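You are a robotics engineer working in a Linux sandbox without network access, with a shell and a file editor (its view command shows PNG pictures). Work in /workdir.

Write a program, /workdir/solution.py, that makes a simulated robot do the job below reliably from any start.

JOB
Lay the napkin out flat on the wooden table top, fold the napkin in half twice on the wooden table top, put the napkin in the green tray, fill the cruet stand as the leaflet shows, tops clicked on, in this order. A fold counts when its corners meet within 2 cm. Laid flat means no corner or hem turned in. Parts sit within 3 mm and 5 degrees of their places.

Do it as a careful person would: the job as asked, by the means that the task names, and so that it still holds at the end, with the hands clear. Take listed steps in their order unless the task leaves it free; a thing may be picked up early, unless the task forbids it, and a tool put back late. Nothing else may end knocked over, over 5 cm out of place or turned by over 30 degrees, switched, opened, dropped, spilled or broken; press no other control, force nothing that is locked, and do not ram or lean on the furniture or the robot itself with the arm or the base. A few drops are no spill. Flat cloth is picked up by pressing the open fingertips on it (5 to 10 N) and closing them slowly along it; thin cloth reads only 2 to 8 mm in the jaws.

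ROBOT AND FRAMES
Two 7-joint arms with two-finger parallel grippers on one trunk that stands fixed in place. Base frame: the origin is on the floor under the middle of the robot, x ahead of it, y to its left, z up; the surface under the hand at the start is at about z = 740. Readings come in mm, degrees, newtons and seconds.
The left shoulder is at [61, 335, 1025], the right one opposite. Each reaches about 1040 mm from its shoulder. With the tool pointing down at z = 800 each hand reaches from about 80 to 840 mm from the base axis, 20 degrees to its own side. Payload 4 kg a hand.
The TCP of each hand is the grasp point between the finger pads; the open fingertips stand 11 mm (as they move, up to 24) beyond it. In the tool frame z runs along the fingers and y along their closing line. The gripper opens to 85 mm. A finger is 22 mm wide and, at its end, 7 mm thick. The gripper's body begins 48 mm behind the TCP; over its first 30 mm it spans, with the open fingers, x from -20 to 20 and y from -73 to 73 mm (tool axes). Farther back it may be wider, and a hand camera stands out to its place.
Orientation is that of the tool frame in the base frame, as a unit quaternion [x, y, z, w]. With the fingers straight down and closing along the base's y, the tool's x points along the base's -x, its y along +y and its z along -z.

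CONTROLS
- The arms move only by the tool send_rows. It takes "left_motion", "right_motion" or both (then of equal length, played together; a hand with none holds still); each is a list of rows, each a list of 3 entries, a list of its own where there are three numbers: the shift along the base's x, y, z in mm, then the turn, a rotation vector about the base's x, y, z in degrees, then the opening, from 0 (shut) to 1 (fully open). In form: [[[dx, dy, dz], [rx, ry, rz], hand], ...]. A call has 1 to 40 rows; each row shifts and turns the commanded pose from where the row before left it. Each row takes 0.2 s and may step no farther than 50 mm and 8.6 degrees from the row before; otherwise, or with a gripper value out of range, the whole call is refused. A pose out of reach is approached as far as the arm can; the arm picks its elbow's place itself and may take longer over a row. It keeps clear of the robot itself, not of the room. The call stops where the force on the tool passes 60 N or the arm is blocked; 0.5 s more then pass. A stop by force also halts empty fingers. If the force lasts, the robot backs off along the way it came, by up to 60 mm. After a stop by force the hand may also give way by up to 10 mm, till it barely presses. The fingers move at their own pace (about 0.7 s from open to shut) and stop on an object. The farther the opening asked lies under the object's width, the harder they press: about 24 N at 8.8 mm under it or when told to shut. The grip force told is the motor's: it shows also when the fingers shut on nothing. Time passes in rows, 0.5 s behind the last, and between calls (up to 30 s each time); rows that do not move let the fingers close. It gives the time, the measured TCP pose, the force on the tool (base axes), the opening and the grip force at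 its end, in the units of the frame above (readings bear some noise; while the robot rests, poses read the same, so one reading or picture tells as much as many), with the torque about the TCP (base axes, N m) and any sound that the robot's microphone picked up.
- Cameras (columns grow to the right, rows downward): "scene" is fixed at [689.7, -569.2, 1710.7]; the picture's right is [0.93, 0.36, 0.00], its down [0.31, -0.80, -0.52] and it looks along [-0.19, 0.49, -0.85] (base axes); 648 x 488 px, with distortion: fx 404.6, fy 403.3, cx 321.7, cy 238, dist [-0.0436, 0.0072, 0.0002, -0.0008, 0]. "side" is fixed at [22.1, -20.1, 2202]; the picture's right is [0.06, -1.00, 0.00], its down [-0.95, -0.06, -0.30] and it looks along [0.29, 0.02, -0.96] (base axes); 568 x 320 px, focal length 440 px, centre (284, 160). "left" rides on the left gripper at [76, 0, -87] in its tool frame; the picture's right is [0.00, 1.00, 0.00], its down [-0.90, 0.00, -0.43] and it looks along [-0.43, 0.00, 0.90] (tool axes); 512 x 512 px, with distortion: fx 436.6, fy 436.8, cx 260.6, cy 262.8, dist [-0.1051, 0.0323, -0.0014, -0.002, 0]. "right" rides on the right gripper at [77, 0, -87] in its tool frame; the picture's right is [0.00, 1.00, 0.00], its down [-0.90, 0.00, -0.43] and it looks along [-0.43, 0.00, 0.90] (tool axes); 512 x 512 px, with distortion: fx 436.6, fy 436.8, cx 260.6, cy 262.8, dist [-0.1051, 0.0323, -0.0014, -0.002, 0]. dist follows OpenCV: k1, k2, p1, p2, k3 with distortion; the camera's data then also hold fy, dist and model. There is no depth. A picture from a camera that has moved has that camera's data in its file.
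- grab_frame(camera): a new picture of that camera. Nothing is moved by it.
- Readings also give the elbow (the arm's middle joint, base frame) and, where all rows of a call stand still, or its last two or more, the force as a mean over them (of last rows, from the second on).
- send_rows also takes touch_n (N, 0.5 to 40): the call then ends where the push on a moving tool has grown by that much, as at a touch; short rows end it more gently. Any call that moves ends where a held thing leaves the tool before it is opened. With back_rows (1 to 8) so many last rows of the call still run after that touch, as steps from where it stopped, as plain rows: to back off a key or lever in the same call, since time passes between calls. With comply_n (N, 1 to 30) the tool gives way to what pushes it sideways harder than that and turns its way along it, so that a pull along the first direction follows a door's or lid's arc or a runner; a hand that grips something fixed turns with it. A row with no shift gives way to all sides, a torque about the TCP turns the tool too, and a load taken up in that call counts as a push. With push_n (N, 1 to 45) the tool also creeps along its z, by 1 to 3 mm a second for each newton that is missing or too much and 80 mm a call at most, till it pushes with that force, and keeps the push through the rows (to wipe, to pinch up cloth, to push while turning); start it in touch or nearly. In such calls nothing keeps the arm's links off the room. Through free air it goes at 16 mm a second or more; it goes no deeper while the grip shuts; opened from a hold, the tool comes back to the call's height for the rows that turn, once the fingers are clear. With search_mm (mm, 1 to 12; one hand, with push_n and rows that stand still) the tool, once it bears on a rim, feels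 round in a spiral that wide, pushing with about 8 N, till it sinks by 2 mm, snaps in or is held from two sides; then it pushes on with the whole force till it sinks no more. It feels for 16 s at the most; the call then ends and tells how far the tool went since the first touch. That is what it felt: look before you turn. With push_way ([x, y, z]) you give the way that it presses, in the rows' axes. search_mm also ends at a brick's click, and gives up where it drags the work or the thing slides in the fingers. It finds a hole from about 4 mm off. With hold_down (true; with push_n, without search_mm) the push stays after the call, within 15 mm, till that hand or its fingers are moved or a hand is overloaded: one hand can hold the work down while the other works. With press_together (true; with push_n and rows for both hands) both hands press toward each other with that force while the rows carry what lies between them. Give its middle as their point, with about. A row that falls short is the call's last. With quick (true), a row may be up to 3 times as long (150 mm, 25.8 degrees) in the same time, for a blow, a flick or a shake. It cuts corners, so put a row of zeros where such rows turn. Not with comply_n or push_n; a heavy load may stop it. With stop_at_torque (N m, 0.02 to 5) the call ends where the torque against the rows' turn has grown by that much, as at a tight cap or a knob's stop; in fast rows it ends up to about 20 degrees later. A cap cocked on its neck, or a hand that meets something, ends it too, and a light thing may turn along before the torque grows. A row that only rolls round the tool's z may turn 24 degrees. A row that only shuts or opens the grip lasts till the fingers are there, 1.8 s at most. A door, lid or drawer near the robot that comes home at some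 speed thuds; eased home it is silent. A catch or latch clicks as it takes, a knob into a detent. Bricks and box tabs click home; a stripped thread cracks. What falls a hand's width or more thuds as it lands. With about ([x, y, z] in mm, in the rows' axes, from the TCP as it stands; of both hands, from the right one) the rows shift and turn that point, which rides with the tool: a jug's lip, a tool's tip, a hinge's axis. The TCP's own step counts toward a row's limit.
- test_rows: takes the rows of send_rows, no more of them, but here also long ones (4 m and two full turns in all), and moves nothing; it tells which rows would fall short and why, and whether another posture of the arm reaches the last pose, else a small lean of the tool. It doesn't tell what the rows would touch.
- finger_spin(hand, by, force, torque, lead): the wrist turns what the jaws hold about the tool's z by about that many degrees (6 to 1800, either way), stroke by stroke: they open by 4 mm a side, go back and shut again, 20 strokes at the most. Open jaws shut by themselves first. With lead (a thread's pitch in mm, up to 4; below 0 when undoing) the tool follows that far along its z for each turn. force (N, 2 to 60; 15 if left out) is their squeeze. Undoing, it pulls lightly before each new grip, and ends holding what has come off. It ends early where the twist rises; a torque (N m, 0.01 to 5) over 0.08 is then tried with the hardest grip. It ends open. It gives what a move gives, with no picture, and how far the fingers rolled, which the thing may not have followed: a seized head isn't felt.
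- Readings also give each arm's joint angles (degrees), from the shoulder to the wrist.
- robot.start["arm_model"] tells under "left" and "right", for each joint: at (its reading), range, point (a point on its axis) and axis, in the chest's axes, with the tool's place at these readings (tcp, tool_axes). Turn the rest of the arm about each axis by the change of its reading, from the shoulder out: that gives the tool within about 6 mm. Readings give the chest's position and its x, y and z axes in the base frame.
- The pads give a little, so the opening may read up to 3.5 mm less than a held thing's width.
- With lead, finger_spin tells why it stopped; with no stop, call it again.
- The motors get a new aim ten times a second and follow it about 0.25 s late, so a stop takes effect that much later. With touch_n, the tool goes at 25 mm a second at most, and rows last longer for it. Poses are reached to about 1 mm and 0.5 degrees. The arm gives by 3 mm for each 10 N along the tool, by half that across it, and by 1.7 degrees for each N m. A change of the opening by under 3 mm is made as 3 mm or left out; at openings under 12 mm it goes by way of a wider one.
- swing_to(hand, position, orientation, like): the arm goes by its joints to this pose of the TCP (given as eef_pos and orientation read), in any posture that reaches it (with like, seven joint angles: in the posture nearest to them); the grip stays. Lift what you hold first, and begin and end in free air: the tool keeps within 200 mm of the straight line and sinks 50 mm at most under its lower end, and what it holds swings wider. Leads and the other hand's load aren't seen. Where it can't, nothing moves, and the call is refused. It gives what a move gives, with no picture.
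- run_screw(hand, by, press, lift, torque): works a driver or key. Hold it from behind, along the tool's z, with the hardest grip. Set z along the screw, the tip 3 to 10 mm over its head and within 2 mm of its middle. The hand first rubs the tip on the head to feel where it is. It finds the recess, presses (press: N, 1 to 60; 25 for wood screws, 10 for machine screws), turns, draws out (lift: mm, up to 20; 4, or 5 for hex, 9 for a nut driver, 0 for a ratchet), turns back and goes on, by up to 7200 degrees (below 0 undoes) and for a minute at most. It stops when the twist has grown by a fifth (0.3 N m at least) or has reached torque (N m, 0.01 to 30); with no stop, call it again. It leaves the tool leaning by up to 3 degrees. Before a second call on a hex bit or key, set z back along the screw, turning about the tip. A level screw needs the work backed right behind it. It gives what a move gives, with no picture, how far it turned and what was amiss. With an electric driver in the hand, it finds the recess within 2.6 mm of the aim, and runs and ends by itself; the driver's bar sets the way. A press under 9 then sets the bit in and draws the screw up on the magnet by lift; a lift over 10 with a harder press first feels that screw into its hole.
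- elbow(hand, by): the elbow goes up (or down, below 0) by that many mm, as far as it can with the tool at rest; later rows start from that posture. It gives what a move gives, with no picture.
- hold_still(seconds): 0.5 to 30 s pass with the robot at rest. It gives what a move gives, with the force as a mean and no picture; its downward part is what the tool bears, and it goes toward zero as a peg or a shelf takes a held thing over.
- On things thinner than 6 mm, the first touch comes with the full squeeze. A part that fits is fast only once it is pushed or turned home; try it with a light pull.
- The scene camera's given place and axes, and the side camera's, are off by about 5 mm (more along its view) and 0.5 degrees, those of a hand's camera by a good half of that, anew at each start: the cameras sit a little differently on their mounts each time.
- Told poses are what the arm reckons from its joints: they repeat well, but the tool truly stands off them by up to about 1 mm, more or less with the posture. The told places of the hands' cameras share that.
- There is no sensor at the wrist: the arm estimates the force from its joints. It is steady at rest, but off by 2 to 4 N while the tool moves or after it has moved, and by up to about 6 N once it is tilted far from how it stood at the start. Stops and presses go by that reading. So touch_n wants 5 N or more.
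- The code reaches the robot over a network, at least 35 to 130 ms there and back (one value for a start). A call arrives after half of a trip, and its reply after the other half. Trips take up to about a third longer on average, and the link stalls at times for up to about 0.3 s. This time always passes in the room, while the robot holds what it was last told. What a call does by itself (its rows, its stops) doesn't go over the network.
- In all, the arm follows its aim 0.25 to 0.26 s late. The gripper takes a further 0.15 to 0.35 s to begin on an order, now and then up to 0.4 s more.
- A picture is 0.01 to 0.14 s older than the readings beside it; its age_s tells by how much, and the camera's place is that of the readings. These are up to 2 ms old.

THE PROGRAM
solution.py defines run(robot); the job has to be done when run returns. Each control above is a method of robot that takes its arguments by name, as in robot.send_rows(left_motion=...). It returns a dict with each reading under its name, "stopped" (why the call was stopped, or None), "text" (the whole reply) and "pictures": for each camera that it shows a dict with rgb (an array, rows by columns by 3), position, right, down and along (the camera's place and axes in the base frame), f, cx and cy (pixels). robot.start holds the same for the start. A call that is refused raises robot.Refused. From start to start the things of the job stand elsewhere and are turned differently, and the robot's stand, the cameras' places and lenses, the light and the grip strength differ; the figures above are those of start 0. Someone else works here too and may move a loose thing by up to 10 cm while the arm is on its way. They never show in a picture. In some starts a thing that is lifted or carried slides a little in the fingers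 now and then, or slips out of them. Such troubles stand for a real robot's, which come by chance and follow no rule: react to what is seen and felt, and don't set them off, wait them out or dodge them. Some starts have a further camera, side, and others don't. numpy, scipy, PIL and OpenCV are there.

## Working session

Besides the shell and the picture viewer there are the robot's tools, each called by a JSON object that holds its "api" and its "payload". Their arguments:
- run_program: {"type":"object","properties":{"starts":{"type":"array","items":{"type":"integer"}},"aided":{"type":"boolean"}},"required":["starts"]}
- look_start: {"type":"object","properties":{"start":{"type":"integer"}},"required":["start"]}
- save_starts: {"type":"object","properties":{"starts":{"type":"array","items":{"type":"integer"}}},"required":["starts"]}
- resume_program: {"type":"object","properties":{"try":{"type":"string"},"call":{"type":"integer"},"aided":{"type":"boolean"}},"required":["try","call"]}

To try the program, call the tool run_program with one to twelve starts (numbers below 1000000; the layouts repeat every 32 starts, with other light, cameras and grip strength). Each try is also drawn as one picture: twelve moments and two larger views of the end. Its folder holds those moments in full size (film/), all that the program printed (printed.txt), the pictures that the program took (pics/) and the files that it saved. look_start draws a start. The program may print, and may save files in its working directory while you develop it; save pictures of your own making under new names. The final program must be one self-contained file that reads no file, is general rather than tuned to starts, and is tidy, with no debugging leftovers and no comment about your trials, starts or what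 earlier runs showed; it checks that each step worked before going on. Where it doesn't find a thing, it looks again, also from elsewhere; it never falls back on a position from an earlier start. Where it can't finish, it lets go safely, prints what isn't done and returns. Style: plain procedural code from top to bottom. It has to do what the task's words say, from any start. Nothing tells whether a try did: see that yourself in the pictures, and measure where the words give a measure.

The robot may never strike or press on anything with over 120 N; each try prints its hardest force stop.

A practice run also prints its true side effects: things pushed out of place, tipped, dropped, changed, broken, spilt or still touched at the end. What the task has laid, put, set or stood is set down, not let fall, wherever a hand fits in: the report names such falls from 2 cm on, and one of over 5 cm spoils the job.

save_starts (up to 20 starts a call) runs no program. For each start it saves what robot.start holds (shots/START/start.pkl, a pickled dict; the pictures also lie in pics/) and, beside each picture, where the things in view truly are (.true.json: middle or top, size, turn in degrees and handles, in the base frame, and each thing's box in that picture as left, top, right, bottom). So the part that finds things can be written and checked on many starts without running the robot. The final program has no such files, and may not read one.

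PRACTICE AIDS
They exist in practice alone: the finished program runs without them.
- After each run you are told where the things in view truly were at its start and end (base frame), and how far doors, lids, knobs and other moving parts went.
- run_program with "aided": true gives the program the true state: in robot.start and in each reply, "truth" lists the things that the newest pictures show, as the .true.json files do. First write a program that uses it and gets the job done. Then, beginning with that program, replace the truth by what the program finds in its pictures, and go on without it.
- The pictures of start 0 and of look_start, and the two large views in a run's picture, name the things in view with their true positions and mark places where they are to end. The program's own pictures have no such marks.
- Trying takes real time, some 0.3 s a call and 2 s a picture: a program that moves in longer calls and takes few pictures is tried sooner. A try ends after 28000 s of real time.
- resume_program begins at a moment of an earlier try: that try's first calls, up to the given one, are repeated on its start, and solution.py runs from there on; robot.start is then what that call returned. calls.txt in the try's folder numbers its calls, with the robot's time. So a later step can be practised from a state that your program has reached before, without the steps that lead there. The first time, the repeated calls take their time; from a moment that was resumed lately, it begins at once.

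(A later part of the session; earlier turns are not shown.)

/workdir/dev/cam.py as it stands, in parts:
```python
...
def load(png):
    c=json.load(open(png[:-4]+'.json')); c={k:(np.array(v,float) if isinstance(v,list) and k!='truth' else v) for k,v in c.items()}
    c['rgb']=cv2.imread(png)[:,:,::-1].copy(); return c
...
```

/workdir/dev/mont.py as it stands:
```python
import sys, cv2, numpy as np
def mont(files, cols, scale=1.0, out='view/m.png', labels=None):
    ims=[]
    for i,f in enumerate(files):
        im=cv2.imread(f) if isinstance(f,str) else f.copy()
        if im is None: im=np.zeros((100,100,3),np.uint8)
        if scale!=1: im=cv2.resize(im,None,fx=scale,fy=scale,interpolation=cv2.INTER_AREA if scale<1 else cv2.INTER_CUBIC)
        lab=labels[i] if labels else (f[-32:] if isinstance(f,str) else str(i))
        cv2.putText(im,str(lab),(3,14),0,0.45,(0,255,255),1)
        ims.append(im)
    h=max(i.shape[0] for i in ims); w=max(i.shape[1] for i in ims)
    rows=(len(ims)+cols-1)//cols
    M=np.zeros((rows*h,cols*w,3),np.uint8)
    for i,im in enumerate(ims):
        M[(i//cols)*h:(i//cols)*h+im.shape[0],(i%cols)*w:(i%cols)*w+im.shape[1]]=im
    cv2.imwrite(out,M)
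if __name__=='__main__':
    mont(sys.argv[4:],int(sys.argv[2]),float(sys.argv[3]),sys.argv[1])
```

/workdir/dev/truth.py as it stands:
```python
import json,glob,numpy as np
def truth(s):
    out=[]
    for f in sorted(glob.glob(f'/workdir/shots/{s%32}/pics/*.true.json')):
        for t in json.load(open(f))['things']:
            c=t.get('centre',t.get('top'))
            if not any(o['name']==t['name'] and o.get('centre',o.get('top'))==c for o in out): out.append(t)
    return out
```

```bash
cd /workdir; cat dev/p5_parts.py dev/xlib.py dev/x4.py dev/xcloth.py
```

```text
# ---------------------------------------------------------------- handling the parts

# The leaflet, seen from above: oil, cheese, chili and vinegar stand anticlockwise in the wells.
WELLS = {"oil cruet": 0, "cheese shaker": 1, "chili shaker": 2, "vinegar cruet": 3}
CAPS = {"first pourer": "oil cruet", "second pourer": "vinegar cruet", "first top": "cheese shaker", "second top": "chili shaker"}
# Where the fingers cross a part's axis, how far their tips pass it, and how deep the part goes into its place.
GRIP = {"cruet": (56.0, 10.0), "shaker": (46.0, 10.0), "pourer": (9.0, 7.0), "top": (8.0, 5.5)}
SINKS = {"cruet": 21.0, "shaker": 21.0, "pourer": 10.0, "top": 10.0}


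def seat_of(name):
    """Where the foot of a part belongs."""
    if name in CAPS:
        return seat_of(CAPS[name]) + UP * (height_of(CAPS[name]) - SINKS[KINDS[name]])
    stand = state["stand"]
    well = stand["foot"][:2] + direction(stand["yaw"] + 45 + 90 * WELLS[name]) * WELL_SPACING / np.sqrt(2)
    return at_height(well, stand["foot"][2] + STAND[2] - SINKS[KINDS[name]])


def tilt_of(axis):
    return np.degrees(np.arccos(np.clip(axis[2], -1, 1)))


def ways_to_take(axis, to_set_upright):
    """Orientations of the hand that close squarely on a part, with how awkward each is."""
    toward, tilt = heading(axis), tilt_of(axis)
    if tilt < 45:
        tipped = turn(unit(np.cross(UP, axis)) * tilt)
        return [(abs(pitch) / 2, tipped @ tool_axes(yaw, direction(yaw) * pitch))
                for yaw in range(0, 360, 15) for pitch in (0, 10, -10, 20, -20, 30, -30)]
    if to_set_upright:
        return [((tilt - lean) / 15, tool_axes(yaw, -direction(toward) * lean))
                for yaw in (toward, toward + 180) for lean in (0, 15, 30, 45, 60) if tilt - lean < 100]
    return [(abs(pitch) / 6 + abs(roll) / 2, turn(axis * roll) @ tool_axes(yaw, direction(yaw) * pitch))
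            for yaw in (toward, toward + 180) for pitch in (0, 15, -15, 30, -30) for roll in (0, 8, -8, 16, -16)]


def as_held(name, part, point, axes):
    """A part in the frame of the hand that has closed on it, with balls that cover it."""
    foot, axis = (part["foot"] - point) @ axes * [1, 0, 1], unit(part["axis"] @ axes * [1, 0, 1])
    load = [(*(foot + axis * along), radius) for radius, low, high in SHAPES[KINDS[name]]
            for along in np.linspace(low + min(radius, high - low) / 2, high - 3, 4)]
    return {"name": name, "foot": foot, "axis": axis, "load": np.array(load)}


def pose_to_put(held, foot, yaw, lying=False):
    """The hand's pose that has the held part's foot at a point, upright or lying."""
    pitch = np.degrees(np.arctan2(held["axis"][0], -held["axis"][2]))
    axes = tool_axes(yaw, direction(yaw) * (pitch - lying * np.copysign(90, pitch)))
    return foot - axes @ held["foot"], axes


def yaws_to_seat(held):
    """The yaws at which the hand has room to set the held part in its place, the best first."""
    name, plans = held["name"], []
    for yaw in range(0, 360, 15):
        point, axes = pose_to_put(held, seat_of(name), yaw)
        poses = [(point + UP * up, axes) for up in (0, 30, 70)]
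        if all(comfortable("right", *pose) for pose in poses):
            room = hand_room(poses, 2 * radius_of(name) + 12, [name, CAPS.get(name)])
            plans += [(abs(wrap(yaw - bearing("right", point))) / 40 - min(room, 12), yaw)] * (room > 0)
    return [yaw for _, yaw in sorted(plans)]


def plan_grasps(name, part, to_set_upright):
    """Poses and openings that take a part, those with the most room about first."""
    along, past = GRIP[KINDS[name]]
    width = 2 * radius_of(name)
    to_turn_up = to_set_upright and tilt_of(part["axis"]) > 45
    plans = []
    for awkward, axes in ways_to_take(part["axis"], to_set_upright):
        point = part["foot"] + part["axis"] * along + axes[:, 2] * (past - fingertip_reach(width))
        if not comfortable("right", point, axes) or to_turn_up and len(yaws_to_seat(as_held(name, part, point, axes))) < 2:
            continue
        swing = abs(wrap(yaw_and_lean(axes)[0] - bearing("right", point)))
        options = []
        for spare in (22, 11):
            lift = max(2.0 - min(floor_room(point, axes, width), floor_room(point, axes, width + spare)), 0)
            poses = [eased("right", point + UP * (lift + up), axes) for up in (0, 20, 50, 100)]
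            room = hand_room(poses, width + spare, [name])
            if room > (2 if to_turn_up else -3) and lift < 9:
                options.append((awkward + swing / 40 + 1.5 * lift - min(room, 10) - spare / 4, poses[0], width + spare))
        plans += sorted(options, key=lambda plan: plan[0])[:1]
    return [plan[1:] for plan in sorted(plans, key=lambda plan: plan[0])]


def take(name, to_set_upright):
    """Closes the hand on a part and lifts it a little. Returns how it sits in the hand, or None if it is not to be had."""
    part = state[name]
    top = max(part["foot"][2], (part["foot"] + part["axis"] * height_of(name))[2]) + radius_of(name) * np.hypot(*part["axis"][:2])
    for (point, axes), width in plan_grasps(name, part, to_set_upright)[:6]:
        state["grip"]["right"] = width
        above = eased("right", at_height(point, max(top + 36, point[2] + 25)), axes)
        if not travel("right", *above) and in_reach(path_to({"right": (point, axes)})):
            break
    else:
        return None
    if move("right", point + UP * 14, axes, speed=10) or move("right", point, axes, speed=5, touch_n=9):
        if position("right")[2] > point[2] + 3:
            raise Lost
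    set_grip(["right"], [0])
    if not -(11 if KINDS[name] == "pourer" else 4.5) < opening("right") - 2 * radius_of(name) < 2.5:
        raise Lost
    held = state["held"] = as_held(name, part, position("right"), orientation("right"))
    carry_on(shift(["right"], UP * 18, 8))
    return held


def carry_on(stopped):
    """Ends the carrying of a thing that is no longer in the hand, or has run into something."""
    if stopped or opening("right") < 12:
        raise Lost


def let_go(held):
    del state["held"]
    set_grip(["right"], [2 * radius_of(held["name"]) + 12])
    withdraw("right", 55)


def put_down(held, point, axes):
    """Sets the held part down with the hand at a pose; False if the arm cannot get there."""
    name = held["name"]
    stopped = travel("right", point + UP * 18, axes, 35, [name], held["load"])
    if stopped == OUT_OF_REACH:
        return False
    carry_on(stopped)
    move("right", point - UP * 7, speed=4, touch_n=6)
    point, axes = position("right"), orientation("right")
    state[name] = {"foot": point + axes @ held["foot"], "axis": axes @ held["axis"]}
    let_go(held)
    return True


def set_aside(held, clear_of_work=None):
    """Puts the held part down in a free place: a bottle upright if the grip allows it, else as it was taken."""
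    name = held["name"]
    lying = tilt_of(state[name]["axis"]) > 45 and (name in CAPS or held["axis"][2] > -0.8)
    radius = height_of(name) / 2 + 8 if lying else radius_of(name)
    for spot in free_spots(middle_of(name), radius, [name], clear_of_work and clear_of_work + radius)[:400:4]:
        for yaw in yaw_and_lean(orientation("right"))[0] + np.array([0, 45, -45, 90, -90]):
            axis = pose_to_put(held, spot, yaw, lying)[1] @ held["axis"]
            pose = pose_to_put(held, spot + lying * (UP * radius_of(name) - axis * height_of(name) / 2), yaw, lying)
            if comfortable("right", *pose) and hand_room([pose], 2 * radius_of(name) + 12, [name]) > 5 and put_down(held, *pose):
                return
    raise Unfinished(f"there is no free place for the {name}")


def lay_ready(held):
    """Lays the held part where, and the way round that, the hand can take it to set it upright."""
    name = held["name"]
    for spot in free_spots(state["board"]["foot"] + [-20, 230, 0], height_of(name) / 2 + 8, [name])[:600:20]:
        for toward in sorted(range(-180, 180, 20), key=lambda toward: abs(wrap(toward - bearing("right", spot) + 100))):
            axis = at_height(direction(toward), 0)
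            part = {"foot": spot + UP * radius_of(name) - axis * height_of(name) / 2, "axis": axis}
            pose = pose_to_put(held, part["foot"], toward + 180 * (held["axis"][0] < 0), lying=True)
            if comfortable("right", *pose) and len(plan_grasps(name, part, True)) > 1 and put_down(held, *pose):
                return
    set_aside(held)
    raise Unfinished(f"there is no room to set the {name} upright")


def pick_up(name, to_set_upright):
    """Takes a loose part; one that lies badly for being set upright is first laid ready."""
    for _ in range(3):
        if name not in state:
            survey([name])
        plans = plan_grasps(name, state[name], False)
        locate(name, yaw_and_lean(plans[0][0][1])[0] if plans else bearing("right", middle_of(name)))
        held = take(name, to_set_upright)
        if held:
            return held
        held = to_set_upright and tilt_of(state[name]["axis"]) > 45 and take(name, False)
        if not held:
            break
        lay_ready(held)
    raise Unfinished(f"the hand cannot get at the {name}")


def foot_height(held):
    return (position("right") + orientation("right") @ held["foot"])[2]


def hover_over_seat(held, offset):
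    """Brings the held part just over its place. Returns the hand's yaw there, or None."""
    name = held["name"]
    for yaw in yaws_to_seat(held)[:6]:
        entry = seat_of(name) + offset + UP * SINKS[KINDS[name]]
        stopped = travel("right", *pose_to_put(held, entry + UP * 28, yaw), 30, [name], held["load"])
        if stopped != OUT_OF_REACH:
            carry_on(stopped)
            if in_reach(path_to({"right": pose_to_put(held, seat_of(name), yaw)})):
                carry_on(move("right", *pose_to_put(held, entry + UP * 8, yaw), speed=10))
                return yaw
    return None


def fit_in(held):
    """Lowers the held part into its well or onto its bottle; it lets go only when the part is in."""
    name = held["name"]
    sinks = SINKS[KINDS[name]]
    for attempt in range(3):
        locate_stand((yaws_to_seat(held) + [0])[0], [name], held["load"])
        seat, offset = seat_of(name), at_height(direction(180 * attempt) * 2.5 * (attempt > 0), 0)
        yaw = hover_over_seat(held, offset)
        if yaw is None:
            break
        move("right", *pose_to_put(held, seat + offset - UP * 5, yaw), speed=4, touch_n=7)
        if foot_height(held) > seat[2] + 0.25 * sinks and opening("right") > 12:
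            set_grip(["right"], [state["grip"]["right"]] * 5, push_n=10, search_mm=5, push_way=[0, 0, -1])
        carry_on(None)
        if -4 < foot_height(held) - seat[2] < 0.35 * sinks:
            return let_go(held)
        carry_on(shift(["right"], UP * 40, 10))
    raise Lost


def press_home(name):
    """Presses a pourer or top with the fingertips until it clicks."""
    seat, clicks = seat_of(name), state["clicks"]
    point = seat + UP * (SHAPES[KINDS[name]][0][2] + fingertip_reach(14))
    options = [eased("right", point, tool_axes(yaw))[1] for yaw in bearing("right", seat) + np.arange(-90, 91, 15)]
    options.sort(key=lambda axes: -hand_room([(point, axes)], 14, [name, CAPS[name]]))
    state["grip"]["right"] = 14.0
    if all(travel("right", point + UP * 40, axes) for axes in options):
        raise Unfinished(f"the hand cannot get at the {name} to press it on")
    move("right", point + UP * 8, speed=10)
    move("right", point - UP * 5, speed=4, touch_n=6)
    for force in (25, 35, 44):
        if state["clicks"] == clicks and abs(position("right")[2] - point[2]) < 16:
            set_grip(["right"], [14] * 6, push_n=force)
    withdraw("right", 55)


def recover():
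    """After a miss or a slip: sets down what the hand still has, lifts it and looks over the table anew."""
    if "held" in state and abs(opening("right") - 2 * radius_of(state["held"]["name"])) < 10:
        try:
            set_aside(state["held"])
        except (Lost, Unfinished):
            shift(["right"], UP * (TABLE + 20 - position("right")[2]), 5, touch_n=6)
    state.pop("held", None)
    set_grip(["right"], [min(max(opening("right") + 12, 50), FULL_OPENING)])
    withdraw("right", 60, 15)
    state["reply"] = state["robot"].hold_still(seconds=1.5)
    survey()


def persist(step, *arguments):
    for _ in range(5):
        try:
            return step(*arguments)
        except Lost:
            recover()
    raise Unfinished(f"{step.__name__.replace('_', ' ')} failed again and again")


def mount(name):
    held = pick_up(name, True)
    clicks = state["clicks"]
    fit_in(held)
    state["placed"].append(name)
    state[name] = {"foot": seat_of(name), "axis": UP}
    if name in CAPS and state["clicks"] == clicks:
        press_home(name)
    locate_stand(yaw_and_lean(orientation("right"))[0])


def in_work_area(name):
    part = state[name]
    ends = np.array([part["foot"], part["foot"] + part["axis"] * height_of(name)])
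    return outside_work_area(ends[:, :2]).min() < radius_of(name) + (45 if ends[:, 2].max() > TABLE + 60 else 12)


def park_part(name):
    if name in state and in_work_area(name):
        set_aside(pick_up(name, False), 50)


def stand_is_parked():
    stand = state["stand"]
    corners = stand["foot"][:2] + direction(stand["yaw"] + 45 + np.arange(4) * 90).T * STAND[0] / np.sqrt(2)
    level = board_distance(stand["foot"][:2]) < -25 or board_distance(corners).min() > 2 and board_distance(stand["foot"][:2]) > 68
    return level and outside_work_area(corners).min() > 5 and 355 < distance(stand["foot"], SHOULDER["right"]) < 560


def park_stand():
    """Takes the stand by two opposite wells and sets it level, clear of the work area."""
    for _ in range(3):
        point = state["stand"]["foot"] + UP * 31
        poses = [eased("right", point, tool_axes(state["stand"]["yaw"] + 45 + 90 * quarter)) for quarter in range(4)]
        poses = [pose for pose in poses if comfortable("right", *pose)]
        axes = max(poses, key=lambda pose: min(hand_room([pose], FULL_OPENING, ["stand"]), 12)
                   - abs(wrap(yaw_and_lean(pose[1])[0] - bearing("right", point))) / 40)[1]
        state["grip"]["right"] = FULL_OPENING
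        locate_stand(yaw_and_lean(axes)[0])
        if stand_is_parked():
            return
        stand = state["stand"]
        yaw = stand["yaw"] + 45 + 90 * round((yaw_and_lean(axes)[0] - stand["yaw"] - 45) / 90)
        point, axes = eased("right", stand["foot"] + UP * 31, tool_axes(yaw))
        point = at_height(point - 20 * axes[:, 2], point[2])
        if travel("right", point + UP * 35, axes):
            raise Lost
        move("right", point + UP * 12, speed=10)
        move("right", point, speed=5, touch_n=8)
        if position("right")[2] > point[2] + 4:
            raise Lost
        set_grip(["right"], [0])
        if abs(opening("right") - 50.5) > 4:
            raise Lost
        hold = position("right")[2] - stand["foot"][2]
        load = np.array([(x, y, hold - 16, 15) for x in range(-80, 81, 16) for y in range(-80, 81, 16) if abs(x) + abs(y) <= 80], float)
        carry_on(shift(["right"], UP * 16, 8))
        for spot in free_spots(stand["foot"], 94, ["stand"], 105)[:200:20]:
            if travel("right", spot + UP * (hold + 16), axes, 20, ["stand"], load) != OUT_OF_REACH:
                break
        shift(["right"], UP * (TABLE + hold - 8 - position("right")[2]), 4, touch_n=6)
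        stand["foot"] = position("right") - UP * hold
        set_grip(["right"], [62])
        withdraw("right", 50)
    raise Unfinished("the stand could not be set aside")


def clear_work_area():
    for name in KINDS:
        persist(park_part, name)
    persist(park_stand)


def fill_stand():
    """The leaflet's order: cruets, shakers, pourers, tops."""
    survey()
    persist(park_stand)
    for name in KINDS:
        persist(mount, name)


import time, json, traceback
LOG=open('log.txt','w'); JL=open('joints.txt','w')
np.set_printoptions(suppress=True,linewidth=170,precision=1)
def log(*a):
    print(*a,file=LOG,flush=True)
X={'n':0,'calls':0,'truth':{},'tag':''}
class Spy:
    def __init__(s,robot): s.r=robot; s.start=robot.start; s.Refused=robot.Refused
    def __getattr__(s,name):
        def call(**k):
            r=getattr(s.r,name)(**k); X['calls']+=1
            if 'right_eef_pos' in r: print(X['calls'],name,r['clock'],*(f"{h[0]} {np.round(r[h+'_eef_pos'])} {np.round(r[h+'_joint angles'])}" for h in HANDS),file=JL,flush=True)
            if name=='grab_frame':
                X['n']+=1; h=k['camera']; p=r['pictures'][h]; f=f"x{X['n']:03d}_{X['tag']}"; X['file']=f
                cv2.imwrite(f+'.png',p['rgb'][:,:,::-1]); d={a:(v.tolist() if hasattr(v,'tolist') else v) for a,v in p.items() if a!='rgb'}
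                if h in HANDS: d.update(hand=h,tcp=position(h).tolist(),axes=orientation(h).tolist(),opening=opening(h))
                d['truth']=X['last']=r.get('truth') or []; json.dump(d,open(f+'.json','w'))
            elif name=='send_rows':
                hs=[h for h in HANDS if h+'_motion' in k]; o={a:v for a,v in k.items() if 'motion' not in a}
                extra=[l for l in r['text'].split('\n') if l.startswith(('heard','the right tool','the left tool')) or 'short' in l]
                if o or r['stopped'] or extra or X.get('all') or (len(k[hs[0]+'_motion'])==1 and not any(k[hs[0]+'_motion'][0][0])):
                    log(f"    c{X['calls']} t{r['clock']:.0f}",*(f"{h[0]}{np.array(r[h+'_eef_pos'])} F{np.array(r[h+'_contact_force']).round()} o{r[h+'_opening']}" for h in hs),o or '',(r['stopped'] or '').split(':',1)[-1][:46],[e[:130] for e in extra] or '',reading(hs[0],'joint angles').round() if 'short' in r['text'] else '')
            elif name=='test_rows' and 'fall short' in r['text']: log('    test:',r['text'][:170].replace('\n',' ').replace('(1 is at the shoulder)',''),reading([h for h in HANDS if h+'_motion' in k][0],'joint angles').round())
            elif name=='elbow': log('    elbow',reading(k['hand'],'joint angles').round(),'->',np.round(r[k['hand']+'_joint angles']))
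            return r
        return call
def true_of(name):
    return [t for t in X.get('last',[]) if t['name']=={'pourer':'pourer','top':'shaker top'}.get(KINDS.get(name),{'stand':'cruet stand'}.get(name,name))]
def short(a):
    if isinstance(a,dict): return a.get('name','{}')
    if isinstance(a,(float,np.floating)): return f'{a:.0f}'
    return a if isinstance(a,(str,int,bool)) else ''
def trace(name,after=None):
    f=globals()[name]
    def g(*a,**k):
        old=X['tag']; X['tag']=(name+'-'+str(short(a[0]) if a else '')).replace(' ','-').strip('-')
        if not after: log(f"{name} {' '.join(str(short(x)) for x in a)} c{X['calls']} t{state['reply']['clock']:.0f}")
        try: r=f(*a,**k)
        except Lost: log('  LOST in',name); raise
        finally: X['tag']=old
        if after: after(r,*a)
        return r
    g.__name__=name; globals()[name]=g
def a_locate(r,name,yaw):
    s=state[name]; c=s['foot']+s['axis']*height_of(name)/2; T=true_of(name); t=min(T,key=lambda t:distance(t['centre'],c)) if T else None
    log('  locate',name,X['file'][:4],c.round(),f"tilt {tilt_of(s['axis']):.0f} to {heading(s['axis']):.0f} s{s['score']:.2f}",*(('err',c-t['centre'],'tilt',t['tilt']) if t else ()))
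def a_stand(r,yaw,*a):
    s=state['stand']; T=true_of('stand')
    log('  stand',X['file'][:4],s['foot'].round(),f"s{s['score']:.2f}",*(('err',s['foot']+13*UP-T[0]['centre'],round(wrap(s['yaw']-T[0]['yaw'],90),1)) if T else ()))
    if not a and state['placed']:
        n=state['placed'][-1]; c=seat_of(n)+UP*height_of(n)/2; T=true_of(n)
        if T: t=min(T,key=lambda t:distance(t['centre'],c)); log('  PLACED',n,'true-seat',t['centre']-c,'tilt',t['tilt'])
def a_take(r,name,up): log('  took',name,*(('foot',r['foot'],'pitch',round(np.degrees(np.arctan2(r['axis'][0],-r['axis'][2]))),'gf',state['reply']['right_gripper_force']) if r else ('NONE',)))
def xinit(robot):
    state.update(robot=Spy(robot),reply=robot.start,cameras={},placed=[],clicks=0,grip={h:(85.0 if robot.start[h+'_opening']>80 else 0.0 if robot.start[h+'_opening']<9 else robot.start[h+'_opening']) for h in HANDS})
    for n in('survey','set_aside','lay_ready','recover','mount','park_stand','fit_in','press_home','first_look'): trace(n)
    trace('locate',a_locate); trace('locate_stand',a_stand); trace('take',a_take); X['t0']=time.time()
def guarded(f,*a):
    try: f(*a); log('DONE',f.__name__,f"t{state['reply']['clock']:.0f} real {time.time()-X['t0']:.0f}"); return True
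    except Unfinished as e: log('UNFINISHED',f.__name__,e)
    except Exception: log('CRASH',traceback.format_exc()[-900:])
def dump():
    rest('right')
    for k in range(3):
        p=view_from('left',state['board']['foot'][:2]+[0,300]); L,P=plan_view([p],'checks',state['board']['foot']+[0,280,0],250,752,3)
        m=(L>0.5)&on_table(P)&(box_distance(local(state['tray'],P)[...,:2],TRAY[:2]/2)>20); D=ndimage.distance_transform_edt(m)*3
        if D.max()<30: break
        c=P.reshape(-1,3)[np.argmax(np.minimum(D,50)+0.05*P[...,1])]; state['grip']['left']=50
        travel('left',at_height(c,815),tool_axes(0)); move('left',at_height(c,765),speed=6,touch_n=6); set_grip(['left'],[50]*3,push_n=8); set_grip(['left'],[40,30,20,10,0],push_n=7)
        t=state['tray']['foot']; follow(route([{'left':(at_height(c+[0,40,0],1000),tool_axes(0))},{'left':(at_height(t+[0,40,0],1000),tool_axes(0))},{'left':(at_height(t+[0,40,0],810),tool_axes(0))}])); set_grip(['left'],[60]); shift(['left'],UP*120)
    rest('left')
def parts():
    first_look()
    for name in KINDS: persist(park_part,name)
    dump(); persist(park_stand); survey()
    for name in KINDS: guarded(persist,mount,name)
def run(robot):
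    xinit(robot); guarded(parts); guarded(rest,'right')
def pinch2(pts,width=38,n=3):
    hs=list(pts)
    for h in hs: state['grip'][h]=width
    follow(path_to({h:(at_height(p[0],900),p[1]) for h,p in pts.items()}))
    follow(path_to({h:(at_height(p[0],771),p[1]) for h,p in pts.items()},30))
    set_grip(hs,[width]*7,push_n=8); rd(*hs)
    set_grip(hs,list(np.linspace(width,0,n+1)[1:]),push_n=7); rd(*hs)
    shift(hs,UP*12,10); rd(*hs)
    assert all(opening(h)>0.7 for h in hs)
def top(c=(420,-60),tag=''):
    follow(path_to({'left':looking_down(np.array([c[0],c[1],1230.])),'right':(np.array([450,-400,1000.]),tool_axes(0))}))
    return xlook('left',tag)
def stretch():
    steps={h:[(position(h)+[0,s*3*k,0],orientation(h)) for k in range(1,30)] for h,s in(('left',1),('right',-1))}
    follow(steps,touch_n=6); rd(*HANDS); log('span',distance(position('left'),position('right')))
def go(x,z,sp,lean=0,yc=None,span=None):
    P={h:position(h) for h in HANDS}
    yc=(P['left'][1]+P['right'][1])/2 if yc is None else yc; span=span or distance(P['left'],P['right'])
    follow(path_to({h:(np.array([x,yc+s*span/2,z]),tool_axes(0,(lean,0))) for h,s in(('left',1),('right',-1))},sp)); rd(*HANDS)
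def unpinch(width,push=4):
    set_grip(HANDS,[0]*4,push_n=push); rd(*HANDS)
    n=3
    send({f'{h}_motion':[[[0,s*width/2/n,0],[0,0,0],width*(k+1)/n/85] for k in range(n)]+[[[0,0,0],[0,0,0],width/85]]*2 for h,s in(('left',1),('right',-1))},push_n=push); rd(*HANDS)
    for h in HANDS: state['grip'][h]=width
def carry(step,sp,z=None):
    follow(path_to({h:(at_height(position(h)[:2]+step,position(h)[2] if z is None else z),orientation(h)) for h in HANDS},sp)); rd(*HANDS)
def pull(force=6):
    e=unit(at_height(position('left')-position('right'),0))
    follow({h:[(position(h)+e*s*2*k,orientation(h)) for k in range(1,12)] for h,s in(('left',1),('right',-1))},touch_n=force); rd(*HANDS); log('span',distance(position('left'),position('right')))
def away():
    shift(HANDS,UP*120)
    for h in HANDS: state['grip'][h]=85
def tcp_for(xy,axes): return xy-axes[:2,2]*24
def lay(step,z0,z1,n=20):
    P={h:position(h) for h in HANDS}
    follow({h:[(at_height(P[h][:2]+step*t,z1+(z0-z1)*(1-t**1.6)),orientation(h)) for t in np.linspace(0,1,n+1)] for h in HANDS}); rd(*HANDS)
```

```bash
cd /workdir; cat dev/p3_find.py | head -120; cat dev/mock.py; cat dev/v.py; cat dev/t7.py; ls runs | tail -50; python3 - <<'E'
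import json
d=json.load(open('shots/2/pics/000_side.true.json')) if __import__('os').path.exists('shots/2/pics/000_side.true.json') else None
import glob
print(glob.glob('shots/2/*'),glob.glob('shots/2/pics/*'))
for f in glob.glob('shots/2/pics/*scene*.true.json'):
    d=json.load(open(f))
    for t in (d if isinstance(d,list) else d.get('things',d)):
        if 'napkin' in str(t.get('name')): print(t)
E
```

```text
# ---------------------------------------------------------------- finding things

def strokes(*lines):
    """Places (radius, height, angle) on a round part; in each line one or more of the three run over a range."""
    return np.vstack([np.column_stack([np.linspace(*np.broadcast_to(value, 2), count) for value in line])
                      for *line, count in lines])


# How round parts look. Angles count from the side that faces the camera. Rings and flanks are edges;
# a cue is to show on its first places and not on its second.
FRONT, ROUND = (-70, 70), (0, 337.5)
LOOKS = {
    "cruet": {"rings": strokes((22.7, 29, FRONT, 9), (22.7, 59, FRONT, 9), (20, 4, FRONT, 6), (8.8, 108, ROUND, 16)),
              "flanks": strokes((22.7, (31, 56), 90, 5), (9.2, (90, 106), 90, 4), (20, (8, 24), 90, 2)),
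              "label": (strokes((22.7, 32, FRONT, 7), (22.7, 56, FRONT, 7), (22.7, 44, (-80, 80), 5)),
                        strokes((22.7, 25, FRONT, 7), (22.7, 63, FRONT, 7), (25, (33, 54), 90, 3), (25, (33, 54), -90, 3)))},
    "shaker": {"rings": strokes((22.7, 27.5, FRONT, 9), (22.7, 45.5, FRONT, 9), (20, 4, FRONT, 6), (16.2, 72, ROUND, 16),
                                (18.5, 57, FRONT, 6)),
               "flanks": strokes((22.7, (29, 43), 90, 4), (18.8, (60, 70), 90, 2), (20, (8, 24), 90, 3)),
               "label": (strokes((22.7, 30, FRONT, 7), (22.7, 43, FRONT, 7)),
                         strokes((25, (28, 44), 90, 3), (25, (28, 44), -90, 3), (22.7, -2, FRONT, 5), (22, 73, (110, 250), 5))),
               "grey": (strokes((18.8, 66, (-50, 50), 5)), strokes((22.7, 12, (-50, 50), 5)))},
    "top": {"rings": strokes((22.5, 12, (100, 260), 10), (22.5, 0, FRONT, 6)),
            "flanks": strokes((22.5, (3, 10), 90, 2)),
            "hole": (strokes((11.3, 16, (0, 348.75), 32), (0.7, 16, (0, 315), 8)),
                     strokes((5.7, 16, ROUND, 16), (16.5, 16, ROUND, 16)))},
    "pourer": {"rings": strokes((13, 12, FRONT, 8), (13, 0, FRONT, 8)),
               "flanks": strokes((13, (2, 14), 90, 4), ((4.0, 2.3), (23, 39), 90, 7)),
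               "black": (strokes((13, 2, FRONT, 7), (13, 10, FRONT, 7)),
                         strokes((15, (2, 10), 90, 4), (15, (2, 10), -90, 4), (13, 14.5, FRONT, 7), (14, -2, FRONT, 7)))}}


def contrast(picture, name, sigma, inside, outside):
    layer = softened(picture, name, sigma)
    return sample(layer, project(picture, inside)).mean(-1) - sample(layer, project(picture, outside)).mean(-1)


def resting(kind, values):
    """Feet and axes of parts that rest with (x, y) under their grip height, tilted so much toward a heading."""
    xy, toward, tilt = values[:, :2], np.radians(values[:, 2]), np.radians(np.clip(values[:, 3], 0, 122))
    radius = SHAPES[kind][0][0]
    gap = board_distance(xy)
    standing = tilt < 0.8
    outward = np.arctan2(board_distance(xy + [0, 1]) - gap, board_distance(xy + [1, 0]) - gap)
    propped = np.arctan2(BOARD[2], gap + radius) * (gap > 0) * (gap < radius - 2)
    toward, tilt = np.where(standing, outward, toward), np.where(standing, propped, np.maximum(tilt, 1.57 if kind == "pourer" else 1.43))
    axes = np.column_stack([np.sin(tilt) * np.cos(toward), np.sin(tilt) * np.sin(toward), np.cos(tilt)])
    downhill = np.column_stack([np.cos(tilt) * np.cos(toward), np.cos(tilt) * np.sin(toward), -np.sin(tilt)])
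    feet = np.c_[xy, np.zeros(len(xy))] - axes * MIDDLE[kind]
    lowest = np.array([feet + axes * along + downhill * r for r, *ends in SHAPES[kind] for along in ends])
    floor = TABLE + BOARD[2] * (board_distance(lowest[..., :2]) < -2)
    feet[:, 2] += np.where(standing & (gap < 0), TABLE + BOARD[2] - feet[:, 2], (floor - lowest[..., 2]).max(0))
    return feet, axes


def part_match(picture, name, feet, axes, sigma):
    """How well parts in the given poses match a picture, and how much of each the picture has in view."""
    looks = LOOKS[KINDS[name]]
    sideways = np.cross(axes, picture["position"] - feet)
    sideways /= np.linalg.norm(sideways, axis=1, keepdims=True) + 1e-9
    frames = np.stack([np.cross(sideways, axes), sideways, axes], 1)

    from_below = ((picture["position"] - feet) * axes).sum(1) < 0

    def placed(places):
        radius, angle = places[:, 0], np.radians(places[:, 2])
        front = radius * np.cos(angle) * np.where(from_below[:, None] & (places[:, 1] <= 0), -1, 1)
        return feet[:, None] + np.stack(np.broadcast_arrays(front, radius * np.sin(angle), places[:, 1]), -1) @ frames

    rings, flanks = looks["rings"], np.vstack([looks["flanks"], looks["flanks"] * [1, 1, -1]])
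    points = placed(np.vstack([rings, flanks]))
    tangents = placed(np.vstack([rings + [0, 0, 3], flanks + [0, 1, 0]])) - points
    match = edge_match(picture, points, tangents, sigma).mean(1)
    for key, weight in (("label", 0.6), ("grey", 0.15), ("hole", 1.5), ("black", 0.6)):
        if key in looks:
            match += weight * contrast(picture, name if key == "label" else key, sigma / 2, *map(placed, looks[key]))
    return match, sample(picture["clear"], project(picture, points)).mean(1) ** 4


def over_views(matches):
    """One score from the matches in several pictures, each counted as far as it has the thing in view."""
    match, weight = np.array(matches).transpose(1, 0, 2)
    return (match * weight).sum(0) / (weight.sum(0) + 0.15)


def on_table(points):
    """Whether points lie on the free table top, in front of the leaflet or beside it."""
    table = box_distance(points[..., :2] - state["board"]["foot"][:2] - TABLE_MIDDLE, TABLE_SIZE / 2) < 0
    behind = local(state["leaflet"], points)
    return table & ((behind[..., 0] < 0) | (np.abs(behind[..., 1]) > LEAFLET_WIDTH / 2))


def likely_places(picture, name):
    """Places on the table where the cue of a part is strongest."""
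    kind = KINDS[name]
    size = int(radius_of(name) * picture["f"] / (picture["position"][2] - TABLE)) | 1
    layer = softened(picture, {"top": "hole", "pourer": "black"}.get(kind, name), 1.0) * picture["clear"]
    layer = cv2.blur(cv2.blur(layer, (size, size)), (size, size))
    rows, columns = np.nonzero((layer == cv2.dilate(layer, np.ones((size, size)))) & (layer > 0.02))
    order = np.argsort(-layer[rows, columns])
    places = on_level(picture, np.vstack([np.c_[columns, rows][order], [0, 0]]), TABLE + 4 + MIDDLE[kind])[:-1]
    free = on_table(places)
    if kind in ("top", "pourer"):
        free &= sample(softened(picture, "checks", 3.0), project(picture, places)) < 0.3
        return list(places[free][:8, :2])
    return [place + depth * unit(place - picture["position"][:2]) for place in places[free][:3, :2] for depth in (0, 20)]


def find_part(pictures, name, places, avoid=()):
    """The best pose of a part near any of the places, clear of those to avoid, with its score."""
    kind = KINDS[name]
    tilts = {"top": [], "pourer": [90, 114]}.get(kind, [90])
    poses = [(0, 0)] + [(toward, tilt) for tilt in tilts for toward in range(0, 360, 20)]

    def score(values, sigma):
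        feet, axes = resting(kind, values)
        marks = over_views([part_match(picture, name, feet, axes, sigma) for picture in pictures])
        for place, radius in avoid:
import v,sys,traceback,pickle
from v import *
G=v.__dict__
class Robot:
    class Refused(Exception): pass
    def __init__(s,n):
        s.start=pickle.load(open(f'/workdir/shots/{n}/start.pkl','rb')); s.t=0; s.bad=[]
        s.P={h:np.array(s.start[h+'_eef_pos']) for h in HANDS}; s.A={h:Rotation.from_quat(s.start[h+'_orientation']).as_matrix() for h in HANDS}; s.o={h:85. for h in HANDS}; s.held=None
        rng=np.random.default_rng(n); s.T={}; cnt={}
        for t in truth(n):
            if 'centre' not in t: continue
            c=np.array(t['centre']); nm=t['name']
            if nm=='cruet leaflet': y=t['yaw']+90; s.T['leaflet']={'foot':at_height(c[:2]-direction(y)*96,740),'yaw':y,'score':1}
            elif nm in('cruet stand','white serving board','green tray'): s.T[nm.split()[-1]]={'foot':c-UP*t['size'][2]/2,'yaw':t['yaw']+90,'score':1}
            elif nm in KINDS or nm in('pourer','shaker top'):
                if nm not in KINDS: k=nm.split()[-1]; cnt[k]=cnt.get(k,0)+1; nm=('first ' if cnt[k]==1 else 'second ')+k
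                h=rng.uniform(0,360); tl=np.radians(t['tilt']); ax=np.r_[direction(h)*np.sin(tl),np.cos(tl)]
                s.T[nm]={'foot':c-ax*height_of(nm)/2,'axis':ax,'score':1}
        s.T.setdefault('leaflet',{'foot':at_height(s.T['board']['foot'][:2]+[205,190],740),'yaw':-4,'score':1})
    def reply(s,stop=None):
        r={'stopped':stop,'text':'heard: snap','clock':s.t}
        for h in HANDS:
            r.update({h+'_eef_pos':s.P[h].copy(),h+'_orientation':Rotation.from_matrix(s.A[h]).as_quat(),h+'_opening':s.o[h],h+'_elbow':[0,0,2000]})
            m=s.start['arm_model'][h]; sense=-np.sign(np.dot(m['axis'][6],m['tool_axes'][2]))
            r[h+'_joint angles']=[0]*6+[sense*wrap(yaw_and_lean(s.A[h])[0]-bearing(h,s.P[h]))]
        return r
    def test_rows(s,**k): return {'text':'ok'}
    def elbow(s,**k): return s.reply()
    def hold_still(s,seconds): return s.reply()
    def send_rows(s,**k):
        for h in HANDS:
            rows=k.get(h+'_motion') or []
            if k.get('touch_n') and rows:
                tot=np.sum([r[0] for r in rows],0); back=5 if (s.held or s.o[h]==14) else 0; rows=[[np.array(r[0])*(1-back/max(np.linalg.norm(tot),back)),r[1],r[2]] for r in rows]
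            for d,r,o in rows:
                assert np.linalg.norm(d)<=50.01 and np.linalg.norm(r)<=8.6,(d,r)
                s.P[h]=s.P[h]+d; s.A[h]=turn(r)@s.A[h]; s.t+=0.2
                w=np.linalg.norm(s.P[h]-310*s.A[h][:,2]-SHOULDER[h])
                if not 243<w<735: s.bad.append((h[0],int(w)))
                q=arm_shape(h,s.P[h],s.A[h])[1]
                if q<3: s.bad.append((h[0]+'q2',int(q),s.P[h].round().tolist()))
                if h=='right':
                    if o==0 and not s.held:
                        tip=s.P[h]+s.A[h][:,2]*14
                        n=min([n for n in s.T if n in KINDS or n=='stand'],key=lambda n:np.linalg.norm(s.T[n]['foot']+(s.T[n]['axis']*GRIP[KINDS[n]][0] if n!='stand' else UP*15)-tip))
                        s.held=(n,(s.T[n]['foot']-s.P[h])@s.A[h],s.T[n].get('axis',UP)@s.A[h]); s.o[h]=50.5 if n=='stand' else 2*radius_of(n)-.5
                    elif o>0 and abs(o*85-21.5)>0.1: s.held=None; s.o[h]=o*85
                    if s.held:
                        n,f,a=s.held; s.T[n]=dict(s.T[n],foot=s.P[h]+s.A[h]@f,axis=s.A[h]@a)
                    if 'leaflet' in state:
                        keep=dict(state); state.update(s.T); rm=hand_room([(s.P[h],s.A[h])],s.o[h],list(KINDS)+['stand','tray']); state.clear(); state.update(keep)
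                        if rm<3: s.bad.append(('leaflet',int(rm)))
        s.t+=0.6; return s.reply()
def cp(t): return {k:(x.copy() if hasattr(x,'copy') else x) for k,x in t.items()}
def one(n):
    R=Robot(n); state.clear(); state.update(robot=R,reply=R.start,grip={h:85. for h in HANDS},cameras={},placed=[],clicks=0); ev=[]
    G['look']=lambda h:None
    G['find_patch']=lambda p,c,*a:cp(R.T['board' if c=='grey' else 'tray']); G['find_leaflet']=lambda p:cp(R.T['leaflet'])
    G['search_stand']=G['find_stand']=lambda *a:cp(R.T['stand'])
    def sight(p,name):
        out=[dict(cp(R.T[k]),middle=R.T[k]['foot']+R.T[k]['axis']*MIDDLE[KINDS[k]]) for k in (name,twin_of(name)) if k in R.T and distance(R.T[k]['foot'],R.T['stand']['foot'])>66]; return out
    G['sightings']=sight
    for fn in('set_aside','lay_ready','recover'):
        G[fn]=(lambda f,fn:lambda *a:(ev.append(fn[:3]+':'+(a[0]['name'].split()[0][:3] if a else '')),f(*a))[1])(ORIG[fn],fn)
    t0=time.time()
    try: G['first_look'](); G['clear_work_area'](); G['fill_stand'](); res='ok'
    except Unfinished as e: res=f'UNFINISHED {e}'
    except Exception: res=traceback.format_exc()[-200:].replace('\n',' ')
    print(n,res,int(R.t),f'{time.time()-t0:.0f}s',' '.join(ev),(R.T['stand']['foot']-R.T['board']['foot']).round()[:2],R.bad[:1],min([b[1] for b in R.bad]+[99]),len(R.bad),[k for k in KINDS if k not in R.T],flush=True)
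ORIG={k:G[k] for k in('set_aside','lay_ready','recover')}
for n in (map(int,sys.argv[1:]) if len(sys.argv)>1 else range(32)): one(n)
import glob,json,numpy as np,cv2,sys,time
src=''.join(open(f).read() for f in sorted(glob.glob('/workdir/dev/p[0-8]*.py')))
exec(src,globals())
RUNS=sorted({p.split('/')[-1] for p in glob.glob('/workdir/runs/020_*')},key=lambda r:int(r.split('start')[1]))
def raw(f):
    c=json.load(open(f[:-4]+'.json')); c['rgb']=cv2.imread(f)[:,:,::-1].copy(); return c
def pic(f,hand=None):
    c=raw(f); tr=c.pop('truth',None); hand=hand or c.get('hand') or ('left' if 'overL' in f or 'tray' in f else 'right')
    p=prepared(c,hand,np.array(c['tcp']),np.array(c['axes']),c['opening']); p['truth']=tr or []; p['file']=f; return p
def files(run,tag=''): return sorted(glob.glob(f'/workdir/runs/{run}/x*{tag}*.png'))
def begin(run):
    state.clear(); state['cameras']={}
    return [pic(f) for f in files(run,'over')]
def thing(p,name): return [t for t in p['truth'] if t['name']==name]
def crop(p,centre,half=40,scale=4,marks=(),gain=1.0):
    u,v=project(p,centre); h=int(half); M=np.array([[scale,0,-(u-h)*scale],[0,scale,-(v-h)*scale]],float)
    im=cv2.warpAffine(np.clip(p['rgb'][:,:,::-1]*gain,0,255).astype(np.uint8),M,(2*h*scale,2*h*scale),flags=cv2.INTER_CUBIC)
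    for pts,col in marks:
        for q in project(p,np.asarray(pts,float).reshape(-1,3)): cv2.circle(im,tuple(np.round(M@[*q,1]).astype(int).tolist()),1,col,-1)
    return im
from mont import mont
from truth import truth
np.set_printoptions(suppress=True,linewidth=170,precision=1)
def tr0(run,name): return [t for t in truth(int(run.split('start')[1])) if t['name']==name]
def fixtures(P):
    b=state['board']=find_patch(P,'grey',BOARD,748,np.array([500,-375]),160,[-4,0,4])
    state['tray']=find_patch(P,'tray',TRAY,760,b['foot'][:2]+[-80,610],120,range(-20,21,5)); state['leaflet']=find_leaflet(P)
exec(open('/workdir/dev/v.py').read())
def oldpic(f):
    c=raw(f); tr=c.pop('truth'); R=np.array([c['right'],c['down'],c['along']]).T; T=np.array([[0,1,0],[-0.903,0,-0.429],[-0.429,0,0.903]]).T
    A=R@T.T; p=prepared(c,'left',np.array(c['position'])-A@CAMERA_IN_TOOL,A,85.); p['truth']=tr; return p
def show(p,mid,name):
    t0=time.time(); s=napkin_shape([p],mid); n=thing(p,'napkin')[0]; C=np.array(n['own_corners']); K=true_corners(p,s); R,st=as_rectangle(s)
    o=np.arange(-190,190,1.0); mid=s['cells'].mean(0); P=np.stack(np.meshgrid(mid[0]-o,mid[1]-o,[741.],indexing='ij'),-1)[:,:,0]
    im=cv2.remap(p['rgb'][:,:,::-1].copy(),project(p,P).astype(np.float32),None,cv2.INTER_CUBIC); px=lambda q:(int(round(mid[1]-q[1]+190)),int(round(mid[0]-q[0]+190)))
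    for q in s['outline'][::3]: cv2.circle(im,px(q),0,(255,255,0),-1)
    for k in K:
        if k['score']>0.3:
            for h,r in zip(k['hems'],k['red']): cv2.line(im,px(k['point']),px(k['point']+h*25),(0,0,255) if r else (255,255,255),1)
            cv2.putText(im,f"{k['score']*100:.0f}",px(k['point']),0,0.45,(0,255,0),1)
    for i,q in enumerate(C): cv2.putText(im,str(i),px(q),0,0.35,(255,0,0),1)
    print(name,n['lies_open'],f"area {len(s['cells'])/NAPKIN**2:.2f} stray {st:.0f}",np.linalg.norm(R-np.roll(R,-1,0),axis=1).round(),'|',*(f"{k['score']:.2f}{k['red']}:{np.argmin(np.linalg.norm(C[:,:2]-k['point'],axis=1))}/{np.linalg.norm(C[:,:2]-k['point'],axis=1).min():.0f}".replace(', ','') for k in K[:5]),f'{time.time()-t0:.1f}s')
    return im
if __name__=='__main__':
  ims=[]
  for run in RUNS:
    P=begin(run); fixtures(P); p=pic(files(run,'napkin')[0],'right'); ims.append(show(p,np.array(thing(p,'napkin')[0]['centre'][:2]),run))
  state.clear(); state['cameras']={}; b=tr0('x_start2','white serving board')[0]['centre']; state['board']={'foot':at_height(b,740),'yaw':0}; state['leaflet']={'foot':np.array([660,-264,740.]),'yaw':-3}
  for f in ['015_start2/x02','008_start2/x03','009_start2/x04','011_start2/x02','015_start2/x05','016_start2/x04']:
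    ims.append(show(oldpic(f'/workdir/runs/{f}_left.png'),np.array([430,-60.]),f))
  mont(ims,6,0.72,'view/m.png')
004_start0
005_start0
006_start1
006_start13
006_start4
006_start6
007_start2
008_start2
009_start2
010_start2
011_start2
012_start2
013_start2
014_start2
015_start2
016_start2
017_start2
018_start2
019_start2
020_start0
020_start1
020_start15
020_start16
020_start17
020_start20
020_start26
020_start4
020_start5
020_start6
020_start8
020_start9
021_start32
021_start39
021_start41
021_start46
021_start49
021_start53
021_start55
021_start56
021_start58
021_start63
022_start34
023_start32
023_start36
023_start41
023_start46
023_start49
023_start53
023_start56
023_start58
['shots/2/start.pkl', 'shots/2/pics'] ['shots/2/pics/000_scene.png', 'shots/2/pics/000_left.json', 'shots/2/pics/000_left.png', 'shots/2/pics/000_side.true.json', 'shots/2/pics/000_scene.json', 'shots/2/pics/000_scene.true.json', 'shots/2/pics/000_right.true.json', 'shots/2/pics/000_right.png', 'shots/2/pics/000_left.true.json', 'shots/2/pics/000_side.json', 'shots/2/pics/000_right.json', 'shots/2/pics/000_side.png']
{'name': 'napkin', 'centre': [413.0, -124.0, 754.0], 'corners': [[329.0, -71.0, 741.0], [404.0, -251.0, 759.0], [554.0, -162.0, 741.0], [400.0, -17.0, 754.0]], 'top_z': 788.0, 'own_corners': [[389.0, -79.0, 741.0], [450.0, -66.0, 788.0], [554.0, -162.0, 741.0], [339.0, -196.0, 741.0]], 'lies_open': 0.35, 'box': [285, 206, 364, 269]}
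{'name': 'napkin tray', 'top': [332.0, 219.0, 745.0], 'size': [210.0, 210.0], 'yaw': -90.0}
```

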